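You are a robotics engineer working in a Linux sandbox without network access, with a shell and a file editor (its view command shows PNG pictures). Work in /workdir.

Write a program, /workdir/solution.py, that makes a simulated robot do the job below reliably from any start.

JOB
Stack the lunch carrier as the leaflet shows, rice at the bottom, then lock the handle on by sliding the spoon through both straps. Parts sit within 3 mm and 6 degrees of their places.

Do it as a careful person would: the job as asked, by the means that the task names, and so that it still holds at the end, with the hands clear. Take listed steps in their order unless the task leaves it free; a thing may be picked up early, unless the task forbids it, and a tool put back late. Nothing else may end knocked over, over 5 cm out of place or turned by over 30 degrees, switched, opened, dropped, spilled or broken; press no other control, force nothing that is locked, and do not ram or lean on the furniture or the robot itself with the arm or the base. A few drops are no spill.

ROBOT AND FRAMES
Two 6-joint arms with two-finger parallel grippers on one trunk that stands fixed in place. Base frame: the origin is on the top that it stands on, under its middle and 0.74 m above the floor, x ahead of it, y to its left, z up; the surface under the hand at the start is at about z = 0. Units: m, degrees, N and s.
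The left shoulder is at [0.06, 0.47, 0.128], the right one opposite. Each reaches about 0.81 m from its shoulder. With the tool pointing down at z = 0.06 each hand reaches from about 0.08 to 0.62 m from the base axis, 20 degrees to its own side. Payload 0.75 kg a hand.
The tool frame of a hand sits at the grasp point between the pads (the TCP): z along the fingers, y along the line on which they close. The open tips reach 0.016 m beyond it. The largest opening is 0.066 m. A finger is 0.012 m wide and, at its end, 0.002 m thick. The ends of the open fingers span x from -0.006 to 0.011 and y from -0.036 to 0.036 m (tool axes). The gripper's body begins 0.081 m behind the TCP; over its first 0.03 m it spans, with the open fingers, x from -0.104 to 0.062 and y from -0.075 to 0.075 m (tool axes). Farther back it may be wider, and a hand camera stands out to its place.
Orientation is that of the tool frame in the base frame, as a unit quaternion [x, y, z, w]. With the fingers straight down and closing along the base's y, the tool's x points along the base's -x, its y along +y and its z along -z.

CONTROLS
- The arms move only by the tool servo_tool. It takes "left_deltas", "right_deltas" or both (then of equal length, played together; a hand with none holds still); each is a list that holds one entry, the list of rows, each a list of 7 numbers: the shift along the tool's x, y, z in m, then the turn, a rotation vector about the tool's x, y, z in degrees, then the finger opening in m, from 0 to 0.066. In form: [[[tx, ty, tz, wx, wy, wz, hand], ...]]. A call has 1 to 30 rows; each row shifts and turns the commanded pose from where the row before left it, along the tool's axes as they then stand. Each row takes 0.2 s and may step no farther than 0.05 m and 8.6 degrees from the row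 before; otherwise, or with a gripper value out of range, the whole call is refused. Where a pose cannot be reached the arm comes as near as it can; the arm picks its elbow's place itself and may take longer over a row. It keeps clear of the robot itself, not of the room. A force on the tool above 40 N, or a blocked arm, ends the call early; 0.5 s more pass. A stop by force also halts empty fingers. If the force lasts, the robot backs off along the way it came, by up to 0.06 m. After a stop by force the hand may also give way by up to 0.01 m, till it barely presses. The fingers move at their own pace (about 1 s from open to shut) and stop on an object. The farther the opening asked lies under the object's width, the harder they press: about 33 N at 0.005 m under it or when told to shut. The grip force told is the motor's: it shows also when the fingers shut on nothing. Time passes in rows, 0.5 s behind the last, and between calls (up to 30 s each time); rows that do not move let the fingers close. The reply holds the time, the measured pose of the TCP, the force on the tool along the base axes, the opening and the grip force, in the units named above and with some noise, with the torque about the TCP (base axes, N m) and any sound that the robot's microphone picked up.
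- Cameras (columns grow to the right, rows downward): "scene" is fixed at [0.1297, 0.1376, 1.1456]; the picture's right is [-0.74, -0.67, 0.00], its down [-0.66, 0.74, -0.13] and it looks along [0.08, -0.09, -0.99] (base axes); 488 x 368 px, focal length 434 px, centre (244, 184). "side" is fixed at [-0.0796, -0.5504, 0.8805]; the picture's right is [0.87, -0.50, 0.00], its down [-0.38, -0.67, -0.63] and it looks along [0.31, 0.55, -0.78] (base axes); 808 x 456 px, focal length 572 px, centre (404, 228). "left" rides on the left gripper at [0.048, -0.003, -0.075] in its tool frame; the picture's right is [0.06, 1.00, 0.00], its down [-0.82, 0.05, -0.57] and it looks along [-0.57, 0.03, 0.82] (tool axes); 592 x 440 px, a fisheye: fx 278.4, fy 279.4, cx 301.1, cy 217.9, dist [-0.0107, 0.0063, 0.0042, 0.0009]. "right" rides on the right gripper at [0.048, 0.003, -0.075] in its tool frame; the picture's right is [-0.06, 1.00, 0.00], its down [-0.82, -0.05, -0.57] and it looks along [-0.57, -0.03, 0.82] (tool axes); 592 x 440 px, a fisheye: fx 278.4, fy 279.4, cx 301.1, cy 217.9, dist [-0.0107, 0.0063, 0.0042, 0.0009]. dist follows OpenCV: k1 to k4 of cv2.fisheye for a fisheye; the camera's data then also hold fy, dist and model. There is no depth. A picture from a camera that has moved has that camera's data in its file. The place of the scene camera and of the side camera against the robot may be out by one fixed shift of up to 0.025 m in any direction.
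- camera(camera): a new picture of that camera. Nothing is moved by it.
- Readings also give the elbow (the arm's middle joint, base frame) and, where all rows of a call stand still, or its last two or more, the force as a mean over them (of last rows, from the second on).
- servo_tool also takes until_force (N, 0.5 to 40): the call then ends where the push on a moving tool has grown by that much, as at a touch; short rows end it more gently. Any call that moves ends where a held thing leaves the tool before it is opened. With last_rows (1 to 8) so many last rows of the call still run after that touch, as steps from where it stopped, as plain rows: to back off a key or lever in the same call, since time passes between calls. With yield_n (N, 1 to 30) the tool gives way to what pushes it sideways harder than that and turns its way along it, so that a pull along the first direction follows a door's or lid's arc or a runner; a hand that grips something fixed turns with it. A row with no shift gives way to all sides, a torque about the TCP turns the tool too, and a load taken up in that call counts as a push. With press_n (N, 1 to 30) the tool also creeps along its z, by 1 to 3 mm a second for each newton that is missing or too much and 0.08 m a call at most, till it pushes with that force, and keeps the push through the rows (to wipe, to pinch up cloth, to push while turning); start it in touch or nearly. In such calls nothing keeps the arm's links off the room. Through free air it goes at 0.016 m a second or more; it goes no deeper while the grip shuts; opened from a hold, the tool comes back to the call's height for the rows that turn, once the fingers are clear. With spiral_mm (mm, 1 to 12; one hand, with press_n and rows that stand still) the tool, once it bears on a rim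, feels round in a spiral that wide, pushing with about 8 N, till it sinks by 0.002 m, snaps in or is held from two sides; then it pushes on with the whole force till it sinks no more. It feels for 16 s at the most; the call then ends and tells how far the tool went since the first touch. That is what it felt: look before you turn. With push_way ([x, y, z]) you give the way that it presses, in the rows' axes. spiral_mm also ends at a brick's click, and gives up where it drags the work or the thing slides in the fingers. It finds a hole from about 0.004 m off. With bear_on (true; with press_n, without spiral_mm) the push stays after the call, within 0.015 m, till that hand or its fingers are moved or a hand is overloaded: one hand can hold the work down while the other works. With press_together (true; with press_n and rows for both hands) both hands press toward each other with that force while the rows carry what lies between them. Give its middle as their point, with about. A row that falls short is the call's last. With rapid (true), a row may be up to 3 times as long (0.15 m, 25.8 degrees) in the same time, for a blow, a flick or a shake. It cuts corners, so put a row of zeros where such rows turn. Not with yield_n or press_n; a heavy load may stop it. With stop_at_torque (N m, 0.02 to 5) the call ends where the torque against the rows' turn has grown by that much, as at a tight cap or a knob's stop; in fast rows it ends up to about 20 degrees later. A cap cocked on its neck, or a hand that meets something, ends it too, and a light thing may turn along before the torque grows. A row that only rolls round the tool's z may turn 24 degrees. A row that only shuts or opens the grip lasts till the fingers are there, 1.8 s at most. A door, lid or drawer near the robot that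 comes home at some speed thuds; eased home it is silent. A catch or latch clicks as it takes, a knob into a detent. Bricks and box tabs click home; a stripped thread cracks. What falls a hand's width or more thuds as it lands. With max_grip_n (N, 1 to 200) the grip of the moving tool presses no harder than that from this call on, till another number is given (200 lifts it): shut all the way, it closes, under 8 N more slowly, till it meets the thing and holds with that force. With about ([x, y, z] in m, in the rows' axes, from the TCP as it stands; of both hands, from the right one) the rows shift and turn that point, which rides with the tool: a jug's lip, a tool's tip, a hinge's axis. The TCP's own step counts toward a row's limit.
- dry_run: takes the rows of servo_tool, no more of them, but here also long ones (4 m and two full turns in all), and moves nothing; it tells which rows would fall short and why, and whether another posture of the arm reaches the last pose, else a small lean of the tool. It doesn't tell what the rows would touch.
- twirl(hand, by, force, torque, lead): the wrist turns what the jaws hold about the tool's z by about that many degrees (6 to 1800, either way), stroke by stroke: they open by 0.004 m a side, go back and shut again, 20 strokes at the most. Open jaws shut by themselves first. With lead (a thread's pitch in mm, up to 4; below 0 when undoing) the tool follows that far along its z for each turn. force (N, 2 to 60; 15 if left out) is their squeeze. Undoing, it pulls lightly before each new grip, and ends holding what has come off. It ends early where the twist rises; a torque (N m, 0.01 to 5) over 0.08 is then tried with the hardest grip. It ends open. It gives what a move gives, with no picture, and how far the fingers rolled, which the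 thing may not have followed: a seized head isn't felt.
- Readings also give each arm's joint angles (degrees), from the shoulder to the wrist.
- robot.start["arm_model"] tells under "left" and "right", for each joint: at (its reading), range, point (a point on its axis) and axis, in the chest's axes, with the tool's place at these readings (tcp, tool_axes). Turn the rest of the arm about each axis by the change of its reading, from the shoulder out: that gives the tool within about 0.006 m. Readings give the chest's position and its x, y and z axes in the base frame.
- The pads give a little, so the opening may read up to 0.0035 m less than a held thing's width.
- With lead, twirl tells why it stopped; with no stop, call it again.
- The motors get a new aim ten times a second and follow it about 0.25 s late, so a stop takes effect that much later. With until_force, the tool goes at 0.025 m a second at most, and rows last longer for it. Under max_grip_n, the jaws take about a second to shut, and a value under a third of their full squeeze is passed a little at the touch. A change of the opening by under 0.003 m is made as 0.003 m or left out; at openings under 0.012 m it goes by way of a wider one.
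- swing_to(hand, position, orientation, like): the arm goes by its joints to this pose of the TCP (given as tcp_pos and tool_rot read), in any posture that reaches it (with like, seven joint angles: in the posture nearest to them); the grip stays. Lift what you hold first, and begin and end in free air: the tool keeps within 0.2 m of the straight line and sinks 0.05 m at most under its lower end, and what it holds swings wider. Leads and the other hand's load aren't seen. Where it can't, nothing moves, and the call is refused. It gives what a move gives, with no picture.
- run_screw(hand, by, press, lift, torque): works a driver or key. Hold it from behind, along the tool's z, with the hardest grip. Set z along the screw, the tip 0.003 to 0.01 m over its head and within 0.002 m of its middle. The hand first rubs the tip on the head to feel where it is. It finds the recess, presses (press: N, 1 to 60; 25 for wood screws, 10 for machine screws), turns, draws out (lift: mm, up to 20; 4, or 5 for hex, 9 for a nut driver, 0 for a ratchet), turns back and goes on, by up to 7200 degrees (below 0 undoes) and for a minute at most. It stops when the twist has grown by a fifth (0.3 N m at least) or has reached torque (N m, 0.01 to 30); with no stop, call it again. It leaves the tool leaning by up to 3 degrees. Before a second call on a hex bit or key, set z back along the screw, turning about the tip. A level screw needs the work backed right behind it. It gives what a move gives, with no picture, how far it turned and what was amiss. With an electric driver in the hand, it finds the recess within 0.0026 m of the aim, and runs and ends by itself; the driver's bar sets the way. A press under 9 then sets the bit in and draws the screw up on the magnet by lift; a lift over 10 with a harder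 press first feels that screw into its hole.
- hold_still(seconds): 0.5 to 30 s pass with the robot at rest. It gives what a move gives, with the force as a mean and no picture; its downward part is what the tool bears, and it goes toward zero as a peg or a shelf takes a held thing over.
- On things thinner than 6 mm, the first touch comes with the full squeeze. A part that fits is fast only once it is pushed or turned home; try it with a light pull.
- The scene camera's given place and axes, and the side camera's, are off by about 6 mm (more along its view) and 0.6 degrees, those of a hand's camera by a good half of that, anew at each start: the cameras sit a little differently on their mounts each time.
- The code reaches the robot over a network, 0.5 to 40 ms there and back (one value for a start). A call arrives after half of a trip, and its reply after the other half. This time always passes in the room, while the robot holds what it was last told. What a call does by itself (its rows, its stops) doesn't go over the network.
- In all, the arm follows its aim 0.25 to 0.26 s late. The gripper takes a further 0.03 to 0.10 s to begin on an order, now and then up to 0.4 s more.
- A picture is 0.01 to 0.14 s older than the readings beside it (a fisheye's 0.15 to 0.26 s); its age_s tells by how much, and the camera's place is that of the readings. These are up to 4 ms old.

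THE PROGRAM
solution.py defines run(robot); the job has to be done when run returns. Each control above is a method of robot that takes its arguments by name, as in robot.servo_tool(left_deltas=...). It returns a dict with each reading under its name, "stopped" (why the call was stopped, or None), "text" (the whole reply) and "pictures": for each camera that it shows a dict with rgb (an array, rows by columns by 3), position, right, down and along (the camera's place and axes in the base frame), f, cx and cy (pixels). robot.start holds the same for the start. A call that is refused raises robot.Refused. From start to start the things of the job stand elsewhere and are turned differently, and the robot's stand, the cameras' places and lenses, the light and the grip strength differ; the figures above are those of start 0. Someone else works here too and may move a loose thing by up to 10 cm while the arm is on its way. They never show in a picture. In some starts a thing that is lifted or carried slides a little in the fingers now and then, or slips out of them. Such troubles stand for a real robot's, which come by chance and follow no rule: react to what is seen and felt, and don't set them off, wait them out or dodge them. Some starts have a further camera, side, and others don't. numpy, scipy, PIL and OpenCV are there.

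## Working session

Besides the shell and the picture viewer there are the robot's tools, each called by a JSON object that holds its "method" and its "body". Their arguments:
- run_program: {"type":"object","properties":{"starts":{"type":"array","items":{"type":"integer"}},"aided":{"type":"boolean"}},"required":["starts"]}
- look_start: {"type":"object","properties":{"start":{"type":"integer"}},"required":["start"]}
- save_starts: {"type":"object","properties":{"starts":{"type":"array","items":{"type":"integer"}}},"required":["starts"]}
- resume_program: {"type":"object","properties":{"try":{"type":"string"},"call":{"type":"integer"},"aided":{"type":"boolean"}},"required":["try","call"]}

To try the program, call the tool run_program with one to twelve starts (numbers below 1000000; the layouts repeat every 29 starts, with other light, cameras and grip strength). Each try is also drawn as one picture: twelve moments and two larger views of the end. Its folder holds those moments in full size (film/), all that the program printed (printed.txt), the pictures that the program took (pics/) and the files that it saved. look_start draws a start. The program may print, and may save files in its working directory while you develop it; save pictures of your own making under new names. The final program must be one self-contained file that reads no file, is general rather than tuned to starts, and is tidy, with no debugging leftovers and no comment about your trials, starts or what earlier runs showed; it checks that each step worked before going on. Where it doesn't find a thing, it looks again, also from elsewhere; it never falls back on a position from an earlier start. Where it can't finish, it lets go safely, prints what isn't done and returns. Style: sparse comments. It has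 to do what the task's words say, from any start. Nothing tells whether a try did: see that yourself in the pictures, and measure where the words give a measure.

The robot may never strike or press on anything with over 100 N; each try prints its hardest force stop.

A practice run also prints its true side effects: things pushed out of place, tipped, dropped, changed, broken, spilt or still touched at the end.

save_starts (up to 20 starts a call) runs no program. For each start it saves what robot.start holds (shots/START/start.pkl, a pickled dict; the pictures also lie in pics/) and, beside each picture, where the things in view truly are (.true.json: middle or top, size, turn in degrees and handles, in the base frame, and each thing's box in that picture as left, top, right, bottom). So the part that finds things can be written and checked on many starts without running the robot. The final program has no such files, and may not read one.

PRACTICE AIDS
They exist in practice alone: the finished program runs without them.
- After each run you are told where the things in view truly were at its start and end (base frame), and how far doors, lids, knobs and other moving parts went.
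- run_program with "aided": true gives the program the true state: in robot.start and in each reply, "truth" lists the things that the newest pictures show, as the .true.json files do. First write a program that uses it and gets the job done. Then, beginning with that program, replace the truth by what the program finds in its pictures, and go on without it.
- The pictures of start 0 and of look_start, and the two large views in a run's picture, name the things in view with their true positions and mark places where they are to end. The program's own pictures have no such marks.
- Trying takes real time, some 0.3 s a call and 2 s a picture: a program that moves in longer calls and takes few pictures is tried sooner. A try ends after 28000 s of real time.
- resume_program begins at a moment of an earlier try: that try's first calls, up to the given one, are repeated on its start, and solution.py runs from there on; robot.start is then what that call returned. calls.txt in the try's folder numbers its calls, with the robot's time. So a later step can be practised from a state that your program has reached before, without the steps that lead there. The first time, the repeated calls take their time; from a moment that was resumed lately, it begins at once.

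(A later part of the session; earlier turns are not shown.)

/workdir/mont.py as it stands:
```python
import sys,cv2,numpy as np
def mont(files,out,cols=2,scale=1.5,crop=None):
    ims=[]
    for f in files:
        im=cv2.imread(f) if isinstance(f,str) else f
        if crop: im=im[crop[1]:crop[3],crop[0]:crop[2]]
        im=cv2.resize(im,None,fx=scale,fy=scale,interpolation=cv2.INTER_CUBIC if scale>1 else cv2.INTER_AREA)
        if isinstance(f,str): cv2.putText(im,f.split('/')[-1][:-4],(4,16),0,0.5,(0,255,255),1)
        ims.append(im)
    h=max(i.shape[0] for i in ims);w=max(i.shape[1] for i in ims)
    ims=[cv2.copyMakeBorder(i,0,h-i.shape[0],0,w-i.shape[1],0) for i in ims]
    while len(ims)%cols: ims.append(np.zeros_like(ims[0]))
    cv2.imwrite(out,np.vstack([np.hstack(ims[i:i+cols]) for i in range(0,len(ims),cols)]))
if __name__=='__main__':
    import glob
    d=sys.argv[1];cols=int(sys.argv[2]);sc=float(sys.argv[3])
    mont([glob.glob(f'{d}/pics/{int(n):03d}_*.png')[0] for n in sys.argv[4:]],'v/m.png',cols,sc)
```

```bash
cd /workdir && cat src/c_vision.py
```

```text
def faint(colours):
    """The squared contrast of an edge that is only half believed; less in the shade."""
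    return 120 * np.minimum(1, (colours.mean(-1) + 20) / 140) ** 2


def edge_maps(image, clear):
    """For each of 12 directions, how plainly an edge of that direction runs through each pixel."""
    gx, gy = (cv2.Sobel(image, cv2.CV_32F, *d, scale=0.125) for d in ((1, 0), (0, 1)))
    xx, xy, yy = (cv2.GaussianBlur((a * b).sum(2), (0, 0), 0.5) for a, b in ((gx, gx), (gx, gy), (gy, gy)))
    maps, floor = [], faint(cv2.blur(image, (5, 5)))
    for a in np.arange(12) * np.pi / 12:
        across = xx * float(np.cos(a) ** 2) + xy * float(np.sin(2 * a)) + yy * float(np.sin(a) ** 2)
        maps.append(across / (across + 6 * (xx + yy - across) + floor) * clear)
    return (255 * np.array(maps)).astype(np.uint8)


def widened(maps, reach):
    disc = cv2.getStructuringElement(cv2.MORPH_ELLIPSE, (2 * reach + 1,) * 2)
    return np.array([cv2.GaussianBlur(cv2.dilate(m, disc), (0, 0), 0.6 * reach) for m in maps])


def direction_bins(way):
    return np.rint(np.arctan2(way[..., 0], -way[..., 1]) * 12 / np.pi).astype(int) % 12


class View:
    """One fisheye picture with its pose T, the pixels that are clear and the things that stand in its way."""

    def __init__(self, picture):
        axes = np.array([picture['right'], picture['down'], picture['along']]).T
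        self.T = pose(picture['position'], Rotation.from_matrix(axes).as_matrix())
        self.f = np.array([picture['f'], picture['fy']], float)
        self.c = np.array([picture['cx'], picture['cy']], float) - 0.5
        self.k = [*np.array(picture['dist'], float)[::-1], 1.0]
        self.image = cv2.GaussianBlur(np.asarray(picture['rgb'], np.float32)[..., :3], (0, 0), 0.6)
        h, w = self.image.shape[:2]
        self.clear = np.zeros((h, w), np.uint8)
        self.clear[2:-2, 2:-2] = 1
        y, x = np.ogrid[:h, :w]
        self.clear[np.hypot(x - self.c[0], y - self.c[1]) > 1.03 * self.f[0]] = 0
        self.screens, self.balls = [], np.zeros((0, 4))
        self.maps = {}

    def lens(self, X):
        """Pixels of points in the camera's axes."""
        r = np.hypot(X[..., 0], X[..., 1]) + 1e-12
        t = np.minimum(np.arctan2(r, X[..., 2]), 1.5)
        return X[..., :2] * (t * np.polyval(self.k, t * t) / r)[..., None] * self.f + self.c

    def pixels(self, points):
        return self.lens(carry(inv(self.T), points))

    def index(self, uv):
        h, w = self.clear.shape
        return np.rint(uv[..., 1]).clip(0, h - 1).astype(int), np.rint(uv[..., 0]).clip(0, w - 1).astype(int)

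    def sample(self, uv):
        uv = uv.astype(np.float32)
        return cv2.remap(self.image, uv[..., 0], uv[..., 1], cv2.INTER_LINEAR, borderMode=cv2.BORDER_REPLICATE)

    def silhouette(self, shape, T, grow):
        mask = np.zeros_like(self.clear)
        for piece in shape.pieces:
            points = np.linspace(piece.ends[:, 0], piece.ends[:, 1], 8).reshape(-1, 3)
            X = carry(inv(self.T) @ T, points)
            X = X[X[:, 2] > 0]
            if len(X) > 2:
                cv2.fillConvexPoly(mask, cv2.convexHull(np.rint(self.lens(X)).astype(np.int32)), 1)
        return cv2.dilate(mask, np.ones((2 * grow + 1,) * 2, np.uint8)) > 0

    def shows(self, points):
        eye = self.T[:3, 3]
        free = self.clear[self.index(self.pixels(points))] > 0
        free &= ~behind(points, eye, self.balls)
        for shape, T in self.screens:
            near = free & behind(points, eye, np.r_[carry(T, shape.middle), shape.radius][None])
            if near.any():
                free[near] = ~shape.hides(carry(inv(T), points[near]), carry(inv(T), eye), -3e-4)
        return free

    def outline(self, shape, T, step=4.0):
        """The shape's unhidden edge points, about step pixels apart, in its own frame."""
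        rows = shape.outline(carry(inv(T), self.T[:3, 3]), step / self.f[0])
        return rows[self.shows(carry(T, rows[:, :3]))]

    def scores(self, outline, poses, reach):
        """The mean edge response within reach pixels of an outline, for many poses at once."""
        if not self.maps:
            self.maps[0] = edge_maps(self.image, self.clear)
        if reach not in self.maps:
            self.maps[reach] = widened(self.maps[0], reach)
        points, tangents, weights = outline[:, :3], outline[:, 3:6], outline[:, 6]
        seen = inv(self.T) @ poses
        X = points @ seen[:, :3, :3].transpose(0, 2, 1) + seen[:, None, :3, 3]
        uv = self.lens(X)
        way = self.lens(X + 1e-3 * tangents @ seen[:, :3, :3].transpose(0, 2, 1)) - uv
        return self.maps[reach][(direction_bins(way), *self.index(uv))] @ weights / (255 * weights.sum())

    def motion(self, outline, T):
        """An outline's pixels, its directions there, and how fast a nudge of T moves it across itself."""
        arm, R = outline[:, :3] @ T[:3, :3].T, self.T[:3, :3]
        X = (arm + T[:3, 3] - self.T[:3, 3]) @ R
        uv = self.lens(X)
        slope = np.stack([self.lens(X + 1e-5 * row) - uv for row in R], -1) / 1e-5
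        way = unit(np.einsum('nij,nj->ni', slope, outline[:, 3:6] @ T[:3, :3].T))
        push = np.einsum('ni,nij->nj', way[:, ::-1] * (1, -1), slope)
        return uv, way, np.c_[push, np.cross(arm, push)]

    def match(self, uv, way, width):
        """How far across each outline point the nearest edge lies, and how far to trust that."""
        s = np.arange(-np.ceil(2.5 * width + 2), np.ceil(2.5 * width + 2) + 0.1, 0.5)
        line = uv[:, None] + (way[:, ::-1] * (1, -1))[:, None] * s[:, None]
        before, middle, after = (self.sample(line + way[:, None] * k) for k in (-1.3, 0, 1.3))
        profile = (before + middle + after) / 3
        edge = np.linalg.norm(profile[:, 2:] - profile[:, :-2], axis=2)
        skew = np.linalg.norm(after - before, axis=2)[:, 2:-2] / 2.6
        a, b, c = edge[:, :-2], edge[:, 1:-1], edge[:, 2:]
        peak = (b > a) & (b >= c)
        at = s[2:-2] + 0.25 * (a - c) / np.minimum(a + c - 2 * b, -1e-6) * peak
        vote = b * b / (b * b + 6 * skew * skew + faint(profile[:, 2:-2])) * peak * np.exp(-0.5 * (at / width) ** 2)
        best = vote.argmax(1)[:, None]
        return np.take_along_axis(at, best, 1)[:, 0], vote.max(1) ** 2 / (vote.sum(1) + 1e-6)


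def behind(points, eye, balls):
    """Which points have one of the balls (x, y, z, radius) between them and the eye."""
    rays, centres = points - eye, balls[:, :3] - eye
    length = (rays * rays).sum(1)[:, None]
    along = rays @ centres.T
    t = (along / length).clip(0, 1)
    return ((centres * centres).sum(1) - 2 * t * along + t * t * length < balls[:, 3] ** 2).any(1)


class Fit:
    """A pose drawn onto a picture's edges, with its information and the share of its outline that was found."""

    def __init__(self, view, shape, T, prior, stiffness, widths, outline=None):
        self.information, self.share, self.extent = np.zeros((6, 6)), 0.0, 0.0
        self.found, self.shown = np.zeros((2, shape.parts))
        outline = view.outline(shape, T) if outline is None else outline
        if len(outline) >= 8:
            for width in widths:
                uv, way, J = view.motion(outline, T)
                offset, trust = view.match(uv, way, width)
                weight = outline[:, 6] * trust / (1.5 * width) ** 2
                self.information = J.T @ (J * weight[:, None])
                pull = J.T @ (weight * offset) - stiffness @ gap(T, prior)
                T = nudged(T, np.linalg.solve(self.information + stiffness, pull))
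            self.found, self.shown = (np.bincount(outline[:, 7].astype(int), outline[:, 6] * w, shape.parts) for w in (trust, 1))
            self.extent = self.shown.sum()
            self.share = self.found.sum() / self.extent
            self.centre = carry(T, np.average(outline[:, :3], 0, outline[:, 6]))
        self.T, self.shift = T, gap(T, prior)
        self.surprise = self.shift @ stiffness @ self.shift
        self.value = self.share - 0.003 * self.surprise


def scatter(T, steps):
    poses = np.tile(T, (len(steps), 1, 1))
    poses[:, :3, :3] = spin(steps[:, 3:]) @ T[:3, :3]
    poses[:, :3, 3] += steps[:, :3]
    return poses


def locate(view, shape, guess, covariance):
    """The best fit among the poses that a guess and its covariance allow."""
    rng = np.random.default_rng(0)
    stiffness = np.linalg.inv(covariance)
    outline = view.outline(shape, guess)
    if len(outline) < 8:
        return Fit(view, shape, guess, guess, stiffness, (), outline)
    J = view.motion(outline, guess)[2]
    squares, basis = eigh(J.T @ J / len(J), stiffness)
    travel = np.sqrt(squares.clip(1e-6))
    starts = [guess]
    if travel.max() > 1.2:
        coarse = rng.permutation(outline)[:130]
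        reaches = (4, 2, 2, 1) if travel.max() > 5 else (2, 1)
        count = int(np.clip(20 * np.prod(np.maximum(1, 3 * travel / reaches[0])), 100, 4000))
        steps = rng.normal(size=(count, 6)) * 1.2 * (travel > 0.5)
        for reach in reaches:
            value = view.scores(coarse, scatter(guess, steps @ basis.T), reach) - 0.003 * (steps ** 2).sum(1)
            best, rest = [], steps[np.argsort(-value)]
            while len(rest) and len(best) < 14:
                best.append(rest[0])
                rest = rest[np.linalg.norm((rest - rest[0]) * travel, axis=1) > reach]
            jitter = rng.normal(size=(len(best), 40, 6)) * np.minimum(0.6, 0.5 * reach / travel)
            jitter[:, 0] = 0
            steps = (np.array(best)[:, None] + jitter).reshape(-1, 6)
        starts += [nudged(guess, basis @ b) for b in best[:5]]
    fit = max((Fit(view, shape, T, guess, stiffness, (1.5, 1.5, 1.2, 1, 1, 0.8), outline) for T in starts), key=lambda f: f.value)
    return Fit(view, shape, fit.T, guess, stiffness, (1, 0.8, 0.8, 0.8))


def sweep(views, shape, rest, count):
    """Likely poses of a shape that lies flat at height rest, anywhere on the table that the views leave open."""
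    cell, pad = 0.002, 110
    xs, ys = np.arange(0.02, 0.64, cell), np.arange(-0.56, 0.72, cell)
    grid = np.stack([*np.meshgrid(xs, ys), np.full((len(ys), len(xs)), rest + shape.level)], -1)
    maps, clear = np.zeros((12, len(ys), len(xs)), np.float32), np.zeros((len(ys), len(xs)), np.float32)
    for view in views:
        uv, steep = view.pixels(grid), -unit(grid - view.T[:3, 3])[..., 2]
        weight = (view.open[view.index(uv)] * (steep > 0.5) * steep ** 2).astype(np.float32)
        maps += widened(edge_maps(view.sample(uv), cv2.erode(np.float32(weight > 0), None)), 1) * weight
        clear += weight
    if not clear.any():
        return []
    rows, columns = (np.flatnonzero(clear.any(axis)) for axis in (1, 0))
    window = np.s_[rows[0]:rows[-1] + 1, columns[0]:columns[-1] + 1]
    maps = np.pad((maps / 255 / np.maximum(clear, 0.25))[(slice(None), *window)], ((0, 0), (pad, pad), (pad, pad)))
    grid, clear = grid[window], np.pad(clear[window] > 0, pad)
    h, w = grid.shape[:2]

    edges = shape.outline(EZ * 10, 2e-4)
    edges = edges[(np.abs(edges[:, 2] - shape.level) < 0.004) & (np.abs(edges[:, 5]) < 0.5)]
    edges = edges[np.searchsorted(np.cumsum(edges[:, 6]), (np.arange(90) + 0.5) / 90 * edges[:, 6].sum())]
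    parts = [edges[chosen] for chosen in (edges[:, 7] == 0, edges[:, 7] > 0) if chosen.sum() > 10]
    round_ = np.ptp(np.hypot(edges[:, 0], edges[:, 1])) < 0.01
    best, best_yaw = np.zeros((h, w), np.float32), np.zeros((h, w))
    for yaw in [0] if round_ else np.arange(0, shape.period, 0.2 / shape.radius):
        R = turned(EZ, yaw)
        total = np.ones((h, w), np.float32)
        for part in parts:
            hits, seen = np.zeros((h, w), np.float32), np.zeros((h, w), np.uint8)
            for (j, i), k in zip(np.rint(carry(R, part[:, :3])[:, :2] / cell).astype(int) + pad, direction_bins(carry(R, part[:, 3:6]))):
                hits += maps[k, i:i + h, j:j + w]
                seen += clear[i:i + h, j:j + w]
            total *= (hits / np.maximum(seen, np.float32(0.75 * len(part)))) ** (1 / len(parts))
        best_yaw[total > best] = yaw
        best = np.maximum(best, total)

    found = []
    while len(found) < count and best.max() > 0.2:
        i, j = np.unravel_index(best.argmax(), best.shape)
        best[max(0, i - 8):i + 9, max(0, j - 8):j + 9] = 0
        T = flat(*grid[i, j, :2], rest, best_yaw[i, j])
        found.append(best_turn(views, shape, T) if round_ and shape.period else T)
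    return found


def best_turn(views, shape, T):
    """T, turned about its axis to where the lugs or straps are seen."""
    poses = [T @ turned(EZ, yaw) for yaw in range(0, 180, 3)]
    sticking_out = Shape([p for p in shape.pieces if p.part > 0])
    found, shown = np.zeros((2, len(poses)))
    for view in views:
        for i, P in enumerate(poses if view.shows(carry(T, shape.balls[:, :3])).mean() > 0.2 else []):
            outline = view.outline(sticking_out, P, 5.0)
            outline = outline[~shape.pieces[0].hides(outline[:, :3], carry(inv(P), view.T[:3, 3]), 0.001)]
            if len(outline):
                found[i] += view.scores(outline, P[None], 1)[0] * outline[:, 6].sum()
                shown[i] += outline[:, 6].sum()
    return poses[int(np.argmax(found / (shown + 12)))]
```

```bash
cd /workdir && cat src/g_finder.py src/h_scout.py exp/log.py exp/rec.py build.py lg.sh
```

```text
LYING = np.r_[0.003, 0.003, 0.004, 3 * DEG, 3 * DEG, 2 * DEG]
NEW = np.r_[0.03, 0.03, 0.004, 3 * DEG, 3 * DEG, 10 * DEG]
STANDING = np.r_[0.03, 0.03, 0.0003, 0.1 * DEG, 0.1 * DEG, 10 * DEG]
RESTS = {POT: (0.008,), TIER: (0.008,), FRAME: (0,), BOARD: (0,), LID: (0.008,), HANDLE: (0.008,), SPOON: (0.019, 0.009)}
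HUES = {'sambar': 17, 'kootu': 49, 'beans': 103, 'beetroot': 332}
FOODS = ('rice', *HUES)
SHAPES = {**dict.fromkeys(FOODS, TIER), 'frame': FRAME, 'handle': HANDLE, 'lid': LID, 'spoon': SPOON, 'board': BOARD, 'other board': BOARD}


class Finder:
    """Finds things in a set of pictures."""

    def __init__(self, world, views):
        self.world, self.views = world, views

    def recall(self):
        """Each view in turn, with its arm as it stood then."""
        readings = [arm.reading for arm in self.world.arms]
        for view in self.views:
            view.arm.stands_at(view.reading)
            view.T = view.arm.camera.pose()
            yield view
        for arm, reading in zip(self.world.arms, readings):
            arm.stands_at(reading)

    def prepare(self, view, thing):
        self.world.screen(view, thing)
        view.open = view.clear > 0
        for shape, T in view.screens:
            view.open &= ~view.silhouette(shape, T, 2)

    def judge(self, views, shape, T):
        """How well the worst part of a shape shows near a pose, and the pose as the best view has it."""
        sigma = np.minimum(LYING, STANDING * 3) if shape in (FRAME, BOARD) else LYING
        views = sorted(views, key=lambda view: -view.outline(shape, T, 12.0)[:, 6].sum())[:4]
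        fits = [locate(view, shape, T, np.diag(sigma ** 2)) for view in views]
        found, shown = np.sum([(fit.found, fit.shown) for fit in fits], 0)
        shares = found / (shown + 6)
        return (shares.min() + shares.mean()) / 2, max(fits, key=lambda fit: fit.found.sum()).T

    def candidates(self, views, shape, name):
        known = [t for t in self.world.things if t.name != name and (t.shape is BOARD) == (shape is BOARD)]
        for rest in RESTS[shape]:
            for T in sweep(views, shape, rest, 6):
                if all(np.hypot(*gap(t.pose(), T)[:2]) > (0.2 if shape is BOARD else 0.03) for t in known):
                    yield T

    def search(self, name):
        """Looks for a thing all over the table and, if it is there, tells the filter."""
        shape, thing = SHAPES[name], self.world.named(name)
        for view in self.recall():
            self.prepare(view, thing)
        poses = [T for T in self.candidates(self.views, shape, name) if shape is not TIER or food_in(self.views, T) == name]
        judged = [self.judge(self.views, shape, T) for T in poses]
        proof, T = max(judged, key=lambda pair: pair[0], default=(0, None))
        note('search', name, sorted(round(float(j[0]), 2) for j in judged)[::-1][:3])
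        if proof < 0.3:
            return None
        T, sigma = (levelled(T), STANDING) if shape in (FRAME, BOARD) else (T, NEW)
        thing = thing or self.world.add(name, shape, T, sigma)
        thing.put(None, T, np.minimum(sigma, 1.5 * LYING))
        for view in self.recall():
            self.world.see(view, thing)
        return thing

    def find_pots(self):
        """Finds the pots with coloured food, which set the arms right, and then their lugs."""
        world = self.world
        for view in self.recall():
            for pot in sorted(world.things, key=lambda pot: -len(view.outline(POT, pot.pose(), 12.0))):
                world.see(view, pot, 0.4)
            self.prepare(view, None)
            fits = [locate(view, POT, T, np.diag(LYING ** 2)) for T in self.candidates([view], POT, None)]
            for fit in sorted(fits, key=lambda fit: -fit.value):
                food = food_in([view], fit.T)
                if fit.value > 0.5 and fit.extent > 90 and food not in (None, 'rice') and not world.named(food):
                    world.see(view, world.add(food, POT, flat(*fit.T[:2, 3], 0.008), NEW))
                    view.T = view.arm.camera.pose()
        for tier in world.things:
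            for view in self.recall():
                world.screen(view, tier)
            tier.shape, tier.local = TIER, best_turn(self.views, TIER, tier.pose())
            for view in self.recall():
                world.see(view, tier)


def food_in(views, T):
    """The name of the food in a tier at this pose, or None."""
    points = carry(T, mm(lathe((8, 30), (16, 30), (24, 30), (30, 30), n=16)))
    samples = np.vstack([view.sample(view.pixels(points)[None])[0][view.shows(points) & (unit(view.T[:3, 3] - points)[:, 2] > 0.62)]
                         for view in views])
    if len(samples) < 20:
        return None
    hue, saturation, _ = cv2.cvtColor(np.median(samples, 0)[None, None], cv2.COLOR_RGB2HSV)[0, 0]
    if saturation < 0.2:
        return 'rice'
    name = min(HUES, key=lambda name: abs(wrap(hue - HUES[name])))
    return name if abs(wrap(hue - HUES[name])) < 30 else None


TABLE = block(np.arange(0.12, 0.53, 0.025), np.arange(-0.42, 0.63, 0.025), [0.03])
OVERHEAD = 0.25


def pointing(p, yaw, lean=0.0, toward=0.0):
    """A tool pose with the fingers down, tipped by lean degrees toward a bearing."""
    return pose(p) @ turned(heading(toward - 90), lean) @ turned(EZ, yaw) @ DOWN


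class Scout(World):
    """Chooses where to look from, and finds what is missing."""

    def vantage(self, arm, points, worth, distances, leans, towards=(0, 360), upward=2, keep_off=()):
        """Takes a hand to where its camera shows the most worth among points; returns how well each is shown."""
        rng, count, camera = self.rng, 3000, arm.blank
        toward, lean = rng.uniform(*towards, count) * DEG, rng.uniform(*leans, count) * DEG
        T = hinge(2, toward) @ hinge(1, -lean) @ hinge(2, rng.uniform(0, 2 * np.pi, count)) @ DOWN
        aim = points[rng.choice(len(points), count, p=worth / worth.sum())]
        T[:, :3, 3] = aim - T[:, :3, 2] * rng.uniform(*distances, (count, 1))
        q = arm.joints(T)
        fit = (leeway(q) > 4) & (T[:, 2, 3] > self.floor + 0.04)
        eyes, q, T = T[fit] @ arm.camera.local, q[fit], T[fit]
        rays = points - eyes[:, None, :3, 3]
        quality = np.minimum(1, (distances[0] + 0.08) / np.linalg.norm(rays, axis=-1)) * np.abs(unit(rays)[..., 2]) ** upward
        quality *= camera.clear[camera.index(camera.lens(rays @ eyes[:, :3, :3]))]
        ease = 1 - 0.04 * np.abs(q - arm.q).sum(1) - 0.5 * np.maximum(0, q[:, 1] - 20 * DEG)
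        best = np.argsort(-(quality @ worth) * ease)[:900]
        best = best[self.room(arm, q[best], opening=OPEN, keep_off=keep_off) > 0.022][:30]
        camera.balls = np.vstack([self.other(arm).balls(self.other(arm).q), *keep_off])
        camera.screens = [(t.shape, t.pose()) for t in self.things if t.shape is not BOARD]
        for i in best:
            camera.T = eyes[i]
            quality[i] *= camera.shows(points + 0.004 * unit(eyes[i, :3, 3] - points))
        for i in sorted(best, key=lambda i: -(quality[i] @ worth) * ease[i])[:6]:
            path = Route(self, arm, T[i]).postures(0.04)
            if path is not None:
                arm.play(path)
                arm.grip(OPEN)
                return quality[i]
        raise Trouble(f'the {arm.side} hand finds no place to look from')

    def scan(self, arm, worth, count, distances):
        """Pictures of the table that between them cover what is worth seeing; worth is used up."""
        views = []
        for _ in range(count):
            worth *= 1 - 0.6 * self.vantage(arm, TABLE, worth, distances, (0, 28))
            views.append(self.picture(arm))
        return views

    def survey(self):
        self.floor = OVERHEAD
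        for arm in self.arms:
            T = arm.tool.pose()
            outward = bearing(T[:3, 3] - arm.shoulder)
            higher = (pointing((*T[:2, 3], 0.3), yaw_of(T @ DOWN), lean, outward) for lean in range(0, 45, 3))
            arm.grip(OPEN)
            arm.glide(next((P for P in higher if leeway(arm.joints(P)) > 2), T), 0.02)
        worths = [np.where(side * TABLE[:, 1] > 0.06 * side - 0.1, 1.0, 0.02) for side in (1, -1)]
        finder = Finder(self, [])
        for count in (4, 2, 2, 2, 2):
            for arm, worth in zip(self.arms, worths):
                finder.views += self.scan(arm, worth, count, (0.17 if self.named('frame') else 0.27, 0.33))
            if not self.things:
                finder.find_pots()
            missing = [name for name in ('frame', *SHAPES) if not (self.named(name) or finder.search(name))]
            if self.named('frame'):
                self.floor = 0.06 if missing else 0.0
            if not missing:
                return
        raise Trouble('not found: ' + ', '.join(missing))

    def find_again(self, arm, thing):
        """Looks for a thing that has left its place, first near it, then all over the table."""
        away = np.linalg.norm(TABLE[:, :2] - thing.pose()[:2, 3], axis=1)
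        self.floor = OVERHEAD if thing.shape is FRAME else 0.06
        try:
            for looker, reach in ((arm, 0.09), (arm, 0.14), (self.other(arm), 0.2), (arm, 0.5), (self.other(arm), 0.5)):
                if not looker.held:
                    views = self.scan(looker, np.exp(-0.5 * (away / reach) ** 2), 3, (0.27 if thing.shape is FRAME else 0.16, 0.33))
                    if Finder(self, views).search(thing.name):
                        return
        finally:
            self.floor = 0.0
        raise Trouble(f'the {thing.name} is not found again')
import os, sys, traceback
LOG = open('log.txt', 'w'); REC = []; MOVES = []
def truth_of(name):
    c = [t for k, t in REC[0].truth.items() if name in k]
    return c[0] if len(c) == 1 else None
def note(*a):
    if not REC: return
    r = REC[0]; s = ' '.join(map(str, a)) if a[0] not in ('see', 'move') else ''
    if a[0] == 'move':
        arm, before, path, way, free = a[1:]
        MOVES.append(dict(n=r.n, side=arm.side, before=before, goal=path[-1], rows=len(path), way=way, free=free, q=arm.q, cmd=posture(arm.shoulder, arm.command), held=arm.held and arm.held.name, text=r.last['text'], force=r.last[arm.side + '_wrist_force']))
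        return
    if a[0] == 'see':
        v, t, f = a[1:]
        if t.name == 'fingers' and f.share > .45: return
        s = f"  {v.arm.side[0]}#{v.__dict__.setdefault('n', r.n)} {t.name} s{f.share:.2f} e{f.extent:.0f} u{f.surprise:.0f} d{np.linalg.norm(f.shift[:3])*1000:.1f}/{np.linalg.norm(f.shift[3:])/DEG:.1f}{' JUMP' if f.jumped else ''}"
        v.__dict__.setdefault('fits', []).append((t.shape, f.T, v.T, list(v.screens)))
        if v.n == r.n: draw(v)
    elif a[0] == 'rel':
        t, fr = a[1:]; u, w = truth_of(t.name), truth_of('frame'); E = inv(levelled(fr.pose())) @ t.pose()
        h = u['size'][2] / 2 - (0.0043 if t.shape is SPOON else 0) if u else 0
        s = f"REL {t.name} est {(carry(E, (0, 0, h)) * 1000).round(1).tolist()} y{wrap(yaw_of(E), 180):.1f} t{tilt_of(E):.1f}"
        if u and w:
            F = flat(*w['centre'][:2], 0, yaw_of(fr.pose()) + wrap(w['yaw'] - yaw_of(fr.pose()), 180))
            s += f" true {(carry(inv(F), u['centre']) * 1000).round(1).tolist()} y{wrap(u['yaw'] - w['yaw'], 180):.0f} t{u['tilt']} frame t{w['tilt']} err{((fr.pose()[:2, 3] - w['centre'][:2]) * 1000).round().tolist()}"
    LOG.write((s if a[0] == 'see' else f'[{r.n} {r.last["time_s"] if r.__dict__.get("last") else 0:.0f}s] ' + s).replace(', ', ',') + '\n'); LOG.flush()
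def draw(v):
    im = cv2.resize(np.ascontiguousarray(v.image[..., ::-1].clip(0, 255).astype(np.uint8)), None, fx=2, fy=2, interpolation=cv2.INTER_CUBIC); keep = v.T, v.screens
    for shape, T, v.T, v.screens in v.fits:
        for x, y in (v.pixels(carry(T, v.outline(shape, T, 4.0)[:, :3])) + .5) * 2 - .5:
            cv2.circle(im, (int(x * 16), int(y * 16)), 14, (0, 255, 255), -1, cv2.LINE_AA, 4)
    v.T, v.screens = keep; cv2.imwrite(f'fit_{v.n:03d}.jpg', im)
class Counter(Recorder):
    def __getattr__(s, name):
        def call(**kw):
            r = getattr(s.robot, name)(**kw); s.n += 1; s.note(r)
            if name != 'camera': s.last = r
            if r.get('stopped'): note('STOP', r['stopped'])
            return r
        return call
_run = run
def run(robot):
    REC.append(Counter(robot)); t0 = time.time()
    try: _run(REC[0])
    except Exception: note(traceback.format_exc()); print(traceback.format_exc()[-600:])
    pickle.dump(MOVES, open('moves.pkl', 'wb')); pickle.dump({k: v for k, v in robot.start.items() if k != 'pictures'}, open('start.pkl', 'wb'))
    note('end real', round(time.time() - t0), 'cpu', round(time.process_time()))
import pickle, time
np.set_printoptions(precision=4, suppress=True, linewidth=200)
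class Recorder:
    def __init__(s, robot):
        s.robot = robot; s.start = robot.start; s.Refused = robot.Refused; s.calls = []; s.truth = {}; s.n = 0
        s.note(robot.start)
    def note(s, r):
        for t in r.get('truth', []): s.truth[t['name'] + ('' if 'board' not in t['name'] else ' L' if t['centre'][1] > 0 else ' R')] = t
    def __getattr__(s, name):
        def call(**kw):
            r = getattr(s.robot, name)(**kw); s.n += 1; s.note(r); s.last = r if name != 'camera' else s.__dict__.get('last')
            k = dict(r)
            if r.get('pictures'): k['pictures'] = {c: dict(p, rgb=cv2.imencode('.png', p['rgb'])[1]) for c, p in r['pictures'].items()}
            s.calls.append((name, kw, k)); return r
        return call
    def save(s): pickle.dump({'start': s.start, 'calls': s.calls}, open('rec.pkl', 'wb'))
import glob, sys
src=''.join(open(f).read() for f in sorted(glob.glob('/workdir/src/*.py')))
for extra in sys.argv[1:]: src+='\n\n'+open(f'/workdir/exp/{extra}.py').read()
open('/workdir/solution.py','w').write(src)
compile(src,'solution.py','exec'); print(len(src.splitlines()),'lines')
#!/bin/bash
# short log: last REL of each run of RELs, no 'see' lines
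for d in "$@"; do echo "== $d"; grep -v "^  [lr]#" runs/$d/log.txt | sed -n '/surveyed/,$p' | grep -v "gripped\|surveyed" | awk '/REL /{l=$0; next} {if(l)print l; l=""; print} END{if(l)print l}' | sed 's/ q \[.*//; s/ frame t0//; s/ err.*//' | cut -c1-170; done
```

```bash
cd /workdir; cat kin.py; cat t21.py; ls runs
```

```text
from dev import *
import dev, traceback
class Fake:
    Refused=RuntimeError
    def __init__(s,n):
        s.start=pickle.load(open(f'shots/{n}/start.pkl','rb')); s.r=dict(s.start); s.r['stopped']=None; s.rows=0; s.job=None; s.worst=1; s.truth={}
        for f in glob.glob(f'shots/{n}/pics/*.true.json'):
            j=json.load(open(f))
            for t in (j if isinstance(j,list) else j['things']): s.truth[t['name']+('' if 'board' not in t['name'] else ' L' if t['centre'][1]>0 else ' R')]=t
    def servo_tool(s,**kw):
        side='left' if 'left_deltas' in kw else 'right'; rows=kw[side+'_deltas'][0]
        T=pose(s.r[side+'_tcp_pos'],Rotation.from_quat(s.r[side+'_tool_rot']).as_matrix())
        for r in rows: T=T@pose(r[:3],spin(np.array(r[3:6])*DEG))
        s.rows+=len(rows)+2.5
        s.r[side+'_tcp_pos'],s.r[side+'_tool_rot']=T[:3,3],Rotation.from_matrix(T[:3,:3]).as_quat()
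        o=rows[-1][6]; s.r[side+'_opening']=o if o>0 else np.mean(WIDTHS[s.job.last.shape])
        return s.r
dev.SAG*=0; dev.FRICTION*=0
class OK: jumped=False; share=.6; extent=200; surprise=0; shift=np.zeros(6); found=np.ones(3)*50; shown=np.ones(3)*80
class KJob(Job):
    def picture(s,arm):
        s.pics+=1; v=arm.blank; v.arm=arm; v.T=arm.camera.pose(); return v
    def see(s,view,thing,*a,**k): return OK
    def close_in(s,arm,thing,*a): s.last=thing; return super().close_in(arm,thing,*a)
    def survey(s):
        s.pics=0; s.robot.job=s
        for a in s.arms: a.grip(OPEN); a.glide(pointing((*a.tool.pose()[:2,3],.3),0,20,bearing(a.tool.pose()[:3,3]-a.shoulder)))
        for n in SHAPES:
            k={'board':'board L','other board':'board R'}.get(n,n); c=[t for m,t in s.robot.truth.items() if k in m]
            if not c: raise KeyError(n)
            T=true_pose(c[0])
            if n==s.robot.shove: T=pose(s.robot.by)@T
            s.add(n,SHAPES[n],T,BUILT)
_p=Route.postures
def postures(s,pace):
    t=time.time(); p=_p(s,pace)
    if p is not None:
        r=s.world.room(s.arm,p)
        if r.min()<min(r[0],r[-1],.016)-.003: dev.note(f'tight{r.min()*1000:.0f}')
    else: dev.note('noway')
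    if time.time()-t>4: dev.note(f'slow{time.time()-t:.0f}')
    return p
Route.postures=postures
def one(n,shove=None,by=None,verbose=False):
    log=[]
    def note(*a):
        if a[0] in('rel','see','gripped','move'): return
        log.append(f'{a[1][:4]}:{a[2][0]}' if a[0]=='take' and not verbose else ' '.join(map(str,a)))
    dev.note=note; r=Fake(n); r.shove,r.by=shove,by; t=time.time(); j=KJob(r)
    try: j.do(); res='ok'
    except Exception as e: res='FAIL '+repr(e)+' '+'>'.join(f.name for f in traceback.extract_tb(e.__traceback__)[2:])
    F=j.named('frame')
    print(n,res,f'{time.time()-t:.0f}s rows{r.rows*.2:.0f}s pics{j.pics}',F and F.pose()[:2,3].round(2),('\n' if verbose else ' ').join(log[1:]),flush=True); return j
if __name__=='__main__':
    for n in sys.argv[1:]: one(int(n))
from dev import *
for d in sys.argv[1:]:
    M=pickle.load(open(f'runs/{d}/moves.pkl','rb')); k=[i for i,m in enumerate(M) if m['held']=='lid']
    for m in M[k[0]:k[0]+14]:
        sh=np.array([.06,.47 if m['side']=='left' else -.47,.128]); e=(links(sh,m['q'])[-1]-links(sh,m['goal'])[-1])[:3,3]*1000
        print(m['n'],m['rows'],'miss',e.round(1),'dq',((m['goal']-m['before'])/DEG)[:5].round(1),'err',((m['q']-m['goal'])/DEG)[:5].round(2),'lag',((m['q']-m['cmd'])/DEG)[:5].round(2))
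003_start4
004_start4
005_start9
006_start11
006_start12
006_start27
007_start0
007_start13
007_start16
007_start18
007_start3
007_start6
008_start0
009_start0
009_start6
010_start13
010_start16
010_start22
010_start6
```

```bash
cd /workdir && ls runs/010_start6 | head -20; ls runs/010_start6 | wc -l; tail -25 runs/010_start6/log.txt | cut -c1-220; echo; tail -22 runs/010_start16/log.txt | cut -c1-220; tail -5 runs/010_start6/calls.txt | cut -c1-400; cat dev.py | head -60
```

```text
calls.txt
film
film.png
fit_020.jpg
fit_023.jpg
fit_026.jpg
fit_029.jpg
fit_042.jpg
fit_044.jpg
fit_046.jpg
fit_049.jpg
fit_056.jpg
fit_058.jpg
fit_062.jpg
fit_063.jpg
fit_068.jpg
fit_069.jpg
fit_074.jpg
fit_075.jpg
fit_077.jpg
36
  File "solution.py",line 1458,in do
    self.stack(food)
    ~~~~~~~~~~^^^^^^
  File "solution.py",line 1406,in stack
    turn = self.fetch(arm,tier,lambda: self.courses(tier))
  File "solution.py",line 1365,in fetch
    self.relay(thing,arm,courses())
    ~~~~~~~~~~^^^^^^^^^^^^^^^^^^^^^^^
  File "solution.py",line 1349,in relay
    self.lift(helper)
    ~~~~~~~~~^^^^^^^^
  File "solution.py",line 1259,in lift
    arm.glide(raised(arm.tool.pose(),0.05))
    ~~~~~~~~~^^^^^^^^^^^^^^^^^^^^^^^^^^^^^^^
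  File "solution.py",line 754,in glide
    self.play(path,**options)
    ~~~~~~~~~^^^^^^^^^^^^^^^^^
  File "solution.py",line 736,in play
    self.servo(rows + [[0.0] * 6 + [self.asked]],**options)
    ~~~~~~~~~~^^^^^^^^^^^^^^^^^^^^^^^^^^^^^^^^^^^^^^^^^^^^^^
  File "solution.py",line 718,in servo
    raise Trouble(f'the {self.side} arm {reply["stopped"]}')
<run_path>.Trouble: the right arm stopped in row 7 (right hand): the held thing left the tool; the commanded pose is now the measured one

[109 216s] end real 283 cpu 51

  File "solution.py",line 1458,in do
    self.stack(food)
    ~~~~~~~~~~^^^^^^
  File "solution.py",line 1406,in stack
    turn = self.fetch(arm,tier,lambda: self.courses(tier))
  File "solution.py",line 1363,in fetch
    self.lift(arm)
    ~~~~~~~~~^^^^^
  File "solution.py",line 1259,in lift
    arm.glide(raised(arm.tool.pose(),0.05))
    ~~~~~~~~~^^^^^^^^^^^^^^^^^^^^^^^^^^^^^^^
  File "solution.py",line 754,in glide
    self.play(path,**options)
    ~~~~~~~~~^^^^^^^^^^^^^^^^^
  File "solution.py",line 736,in play
    self.servo(rows + [[0.0] * 6 + [self.asked]],**options)
    ~~~~~~~~~~^^^^^^^^^^^^^^^^^^^^^^^^^^^^^^^^^^^^^^^^^^^^^^
  File "solution.py",line 718,in servo
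    raise Trouble(f'the {self.side} arm {reply["stopped"]}')
<run_path>.Trouble: the left arm stopped in row 7 (left hand): the held thing left the tool; the commanded pose is now the measured one

[275 459s] end real 607 cpu 85
105 210.3 s servo_tool
106 211.5 s servo_tool
107 212.6 s servo_tool
108 214.0 s servo_tool
109 215.7 s servo_tool
import glob, pickle, json, time, sys
import numpy as np
np.set_printoptions(precision=4, suppress=True, linewidth=200)
for _f in sorted(glob.glob('/workdir/src/*.py')): exec(compile(open(_f).read(), _f, 'exec'))
from mont import mont
def overlay(view, items, k=2, box=None, colour=(0, 255, 255), step=3.0):
    im = cv2.resize(np.ascontiguousarray(view.image[..., ::-1].clip(0,255).astype(np.uint8)), None, fx=k, fy=k, interpolation=cv2.INTER_CUBIC)
    for it in items:
        shape, T = it[:2]; col = it[2] if len(it) > 2 else colour
        P = view.outline(shape, T, step)[:, :3]
        for u, v in (view.pixels(carry(T, P)) + .5) * k - .5:
            cv2.circle(im, (int(u * 16), int(v * 16)), 12 if k < 4 else 20, col, -1, cv2.LINE_AA, 4)
    if box is not None:
        x0, y0, x1, y1 = (np.array(box).clip(0) * k).astype(int); im = im[y0:y1, x0:x1]
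    return im
def crop_of(view, shape, T, m=12):
    uv = view.pixels(carry(T, view.outline(shape, T)[:, :3])); return np.r_[uv.min(0) - m, uv.max(0) + m]
SPOON_Z = 0.0043
def true_pose(t):
    n = t['name']; x, y, z = t['centre']
    z0 = z - t['size'][2] / 2
    if 'board' in n: z0 = 0
    if 'spoon' in n: z0 += SPOON_Z
    return flat(x, y, z0, t['yaw'])
def shape_of(n):
    return TIER if 'tier' in n else FRAME if 'frame' in n else LID if 'lid' in n else HANDLE if 'handle' in n else SPOON if 'spoon' in n else BOARD if 'board' in n else None
def things(truth): return {t['name']: t for t in truth}
def load(run):
    return pickle.load(open(glob.glob(f'/workdir/runs/{run:03d}_*')[0] + '/log.pkl', 'rb'))
def dark_mask(view):
    g = cv2.GaussianBlur(view.rgb.astype(np.float32), (0, 0), 1.5)
    m = ((g.max(2) < 70) & (g.max(2) - g.min(2) < 16)).astype(np.uint8); m[:140] = 0
    m = cv2.morphologyEx(m, cv2.MORPH_OPEN, np.ones((7, 7)))
    view.clear[cv2.dilate(m, np.ones((7, 7))) > 0] = 0
def loadd(d): return pickle.load(open(f'/workdir/runs/{d}/log.pkl', 'rb'))

def unpack(r):
    r = dict(r)
    if r.get('pictures'): r['pictures'] = {c: dict(p, rgb=cv2.imdecode(p['rgb'], 1)) for c, p in r['pictures'].items()}
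    return r
class Replay:
    Refused = RuntimeError
    def __init__(s, d):
        R = pickle.load(open(f'/workdir/runs/{d}/rec.pkl', 'rb')); s.start, s.calls, s.n = R['start'], R['calls'], 0
        s.truth = {}; s.note(s.start)
    def note(s, r):
        for t in r.get('truth', []): s.truth[t['name'] + ('' if 'board' not in t['name'] else ' L' if t['centre'][1] > 0 else ' R')] = t
    def __getattr__(s, name):
        def call(**kw):
            if name != 'camera' and s.calls[s.n][0] == 'camera': return s.last
            while s.calls[s.n][0] != name: s.n += 1
            r = unpack(s.calls[s.n][2]); s.n += 1; s.note(r)
            if name != 'camera': s.last = r
            return r
        return call
from scipy.spatial import cKDTree
from scipy.optimize import least_squares
import inspect
def fitshape(fn, names, data, rounds=4, sigma=spread(5, 3), fixed={}, prior=2.0):
    """data: list of [view, T, args]"""
```

```bash
cd /workdir && ls runs/010_start22/*.png runs/010_start22/film | head -30; ./lg.sh 010_start22; sed -n '/take spoon/,$p' runs/010_start22/log.txt | cut -c1-150 | head -90
```

```text
runs/010_start22/film.png

runs/010_start22/film:
00_0s.png
01_63s.png
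02_91s.png
03_120s.png
04_150s.png
05_197s.png
06_254s.png
07_314s.png
08_391s.png
09_494s.png
10_612s.png
11_751s.png
== 010_start22
[25 72s] take frame left
[46 113s] take rice left
[89 180s] REL rice est [0.6,0.1,26.4] y-0.0 t0.1 true [0.0,0.0,27.0] y0 t0
[89 180s] take sambar left
[128 240s] REL sambar est [1.2,-0.4,65.6] y0.4 t0.2 true [0.4,-0.9,67.0] y1 t0
[130 254s] take kootu left
[152 298s] take kootu left
[206 374s] REL kootu est [-0.0,-0.0,106.5] y0.0 t0.0 true [-0.9,-0.4,107.0] y0 t0
[206 374s] take beans left
[242 431s] REL beans est [-0.0,-0.0,146.5] y0.0 t0.0 true [-0.9,-0.4,147.0] y0 t0
[242 431s] take beetroot left
[291 498s] REL beetroot est [-0.0,-0.0,186.5] y-0.0 t0.0 true [0.5,1.3,187.0] y0 t0
[292 504s] take lid right
[327 563s] REL lid est [-0.8,-0.7,217.2] y60.0 t0.5 true [-0.4,0.9,216.0] y53 t0
[327 563s] take handle right
[374 628s] REL handle est [-0.4,1.8,257.5] y-0.2 t2.5 true [-1.2,2.7,257.0] y0 t3
[374 628s] take spoon right
[465 751s] REL spoon est [-22.3,0.1,232.0] y0.3 t0.4 true [-22.3,1.0,230.0] y1 t3
[465 751s] end real 969 cpu 108
[374 628s] take spoon right q [ 25.  23.  96.  -1.  61. -62.]
  r#378 spoon s0.78 e161 u2 d1.6/1.0
  r#381 spoon s0.75 e188 u3 d1.2/1.3
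[387 649s] gripped 0.0278
  r#389 spoon s0.67 e169 u1 d1.4/2.8
  l#391 frame s0.37 e200 u1 d1.0/0.2
  l#394 frame s0.43 e194 u1 d0.5/0.2
  l#394 handle s0.53 e252 u0 d0.3/0.1
  l#394 spoon s0.00 e0 u0 d0.0/0.0
  r#395 frame s0.42 e203 u2 d1.7/0.3
  r#395 handle s0.60 e71 u1 d0.5/0.1
  r#395 spoon s0.69 e168 u2 d1.0/0.8
[395 661s] REL spoon est [-200.1,0.4,238.5] y-0.2 t0.6 true [-200.5,0.5,237.0] y0 t1 frame t0 err[-5.0,2.0]
  l#401 frame s0.41 e194 u1 d0.5/0.2
  l#401 handle s0.53 e252 u0 d0.2/0.0
  l#401 spoon s0.61 e48 u3 d1.6/0.7
  r#402 frame s0.41 e208 u1 d1.0/0.3
  r#402 handle s0.55 e82 u1 d0.4/0.1
  r#402 spoon s0.62 e169 u0 d0.1/0.8
[402 670s] REL spoon est [-180.8,-0.2,239.0] y-0.1 t1.7 true [-182.2,1.0,238.0] y0 t2 frame t0 err[-5.0,2.0]
  l#408 frame s0.43 e194 u1 d0.5/0.2
  l#408 handle s0.52 e252 u0 d0.2/0.1
  l#408 spoon s0.58 e56 u1 d0.6/0.6
  r#409 frame s0.43 e207 u1 d0.7/0.2
  r#409 handle s0.54 e86 u1 d0.5/0.1
  r#409 spoon s0.65 e209 u0 d0.2/0.5
[409 677s] REL spoon est [-166.2,-0.1,237.8] y0.0 t1.4 true [-167.8,0.8,237.0] y0 t3 frame t0 err[-5.0,2.0]
  l#415 frame s0.43 e195 u1 d0.5/0.2
  l#415 handle s0.51 e252 u0 d0.2/0.1
  l#415 spoon s0.53 e50 u0 d0.2/0.5
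  r#416 frame s0.43 e211 u0 d0.2/0.2
  r#416 handle s0.58 e85 u1 d0.4/0.1
  r#416 spoon s0.66 e210 u1 d0.3/0.5
[416 684s] REL spoon est [-166.1,-1.4,233.1] y-0.1 t1.2 true [-168.3,-0.5,232.0] y0 t3 frame t0 err[-5.0,2.0]
  l#422 frame s0.43 e195 u1 d0.4/0.2
  l#422 handle s0.52 e251 u0 d0.2/0.1
  l#422 spoon s0.53 e61 u1 d0.4/0.3
  r#423 frame s0.46 e192 u0 d0.6/0.2
  r#423 handle s0.55 e96 u1 d0.5/0.1
  r#423 spoon s0.65 e194 u0 d0.2/0.2
[423 692s] REL spoon est [-147.0,-1.8,234.4] y-0.4 t0.5 true [-148.6,-0.5,234.0] y0 t4 frame t0 err[-5.0,2.0]
  l#429 frame s0.41 e194 u1 d0.5/0.2
  l#429 handle s0.52 e251 u0 d0.2/0.1
  l#429 spoon s0.51 e108 u1 d0.5/0.7
  r#430 frame s0.44 e173 u0 d0.4/0.1
  r#430 handle s0.55 e129 u2 d0.6/0.2
  r#430 spoon s0.57 e186 u0 d0.1/0.3
[430 702s] REL spoon est [-102.5,0.1,232.7] y0.1 t1.0 true [-103.4,1.0,233.0] y0 t5 frame t0 err[-5.0,2.0]
  l#436 frame s0.42 e194 u1 d0.4/0.1
  l#436 handle s0.53 e251 u1 d0.3/0.1
  l#436 spoon s0.60 e166 u3 d4.9/6.4 JUMP
  r#437 frame s0.46 e171 u1 d0.5/0.2
  r#437 handle s0.58 e179 u2 d0.8/0.3
  r#437 spoon s0.51 e157 u4 d5.7/2.7
[437 712s] REL spoon est [-54.5,0.4,233.6] y-0.3 t6.7 true [-55.4,1.6,233.0] y0 t5 frame t0 err[-5.0,2.0]
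  l#443 frame s0.41 e194 u0 d0.3/0.1
  l#443 handle s0.50 e251 u3 d0.4/0.3
  l#443 spoon s0.54 e191 u4 d1.7/0.7
  r#444 frame s0.44 e197 u1 d0.9/0.1
  r#444 handle s0.55 e200 u5 d1.0/0.5
  r#444 spoon s0.49 e145 u2 d0.8/0.4
[444 722s] REL spoon est [-33.1,-1.3,231.5] y-0.1 t0.1 true [-32.7,-0.3,231.0] y0 t2 frame t0 err[-5.0,2.0]
  l#450 frame s0.43 e194 u0 d0.2/0.1
  l#450 handle s0.49 e253 u3 d0.4/0.3
  l#450 spoon s0.49 e208 u2 d1.0/0.5
  r#451 frame s0.45 e226 u0 d0.6/0.1
  r#451 handle s0.55 e212 u4 d0.8/0.4
  r#451 spoon s0.46 e140 u1 d0.6/0.3
[451 729s] REL spoon est [-23.1,-0.3,231.9] y-0.2 t0.6 true [-23.3,0.6,231.0] y0 t2 frame t0 err[-5.0,2.0]
  l#456 frame s0.43 e194 u0 d0.2/0.1
  l#456 handle s0.49 e251 u2 d0.4/0.2
  l#456 spoon s0.45 e213 u1 d0.4/0.4
  r#457 frame s0.45 e228 u0 d0.4/0.1
  r#457 handle s0.55 e214 u3 d0.8/0.3
  r#457 spoon s0.47 e142 u0 d0.4/0.2
[457 734s] REL spoon est [-22.1,0.0,232.2] y0.1 t0.4 true [-22.3,1.0,231.0] y1 t2 frame t0 err[-5.0,2.0]
  l#460 spoon s0.45 e214 u0 d0.6/0.5
[460 738s] REL spoon est [-22.3,0.1,232.0] y0.3 t0.4 true [-22.3,1.0,230.0] y1 t3 frame t0 err[-5.0,2.0]
  l#464 frame s0.44 e91 u1 d1.6/0.2
[465 751s] REL spoon est [-22.3,0.1,232.0] y0.3 t0.4 true [-22.3,1.0,230.0] y1 t3 frame t0 err[-5.0,2.0]
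[465 751s] end real 969 cpu 108
```

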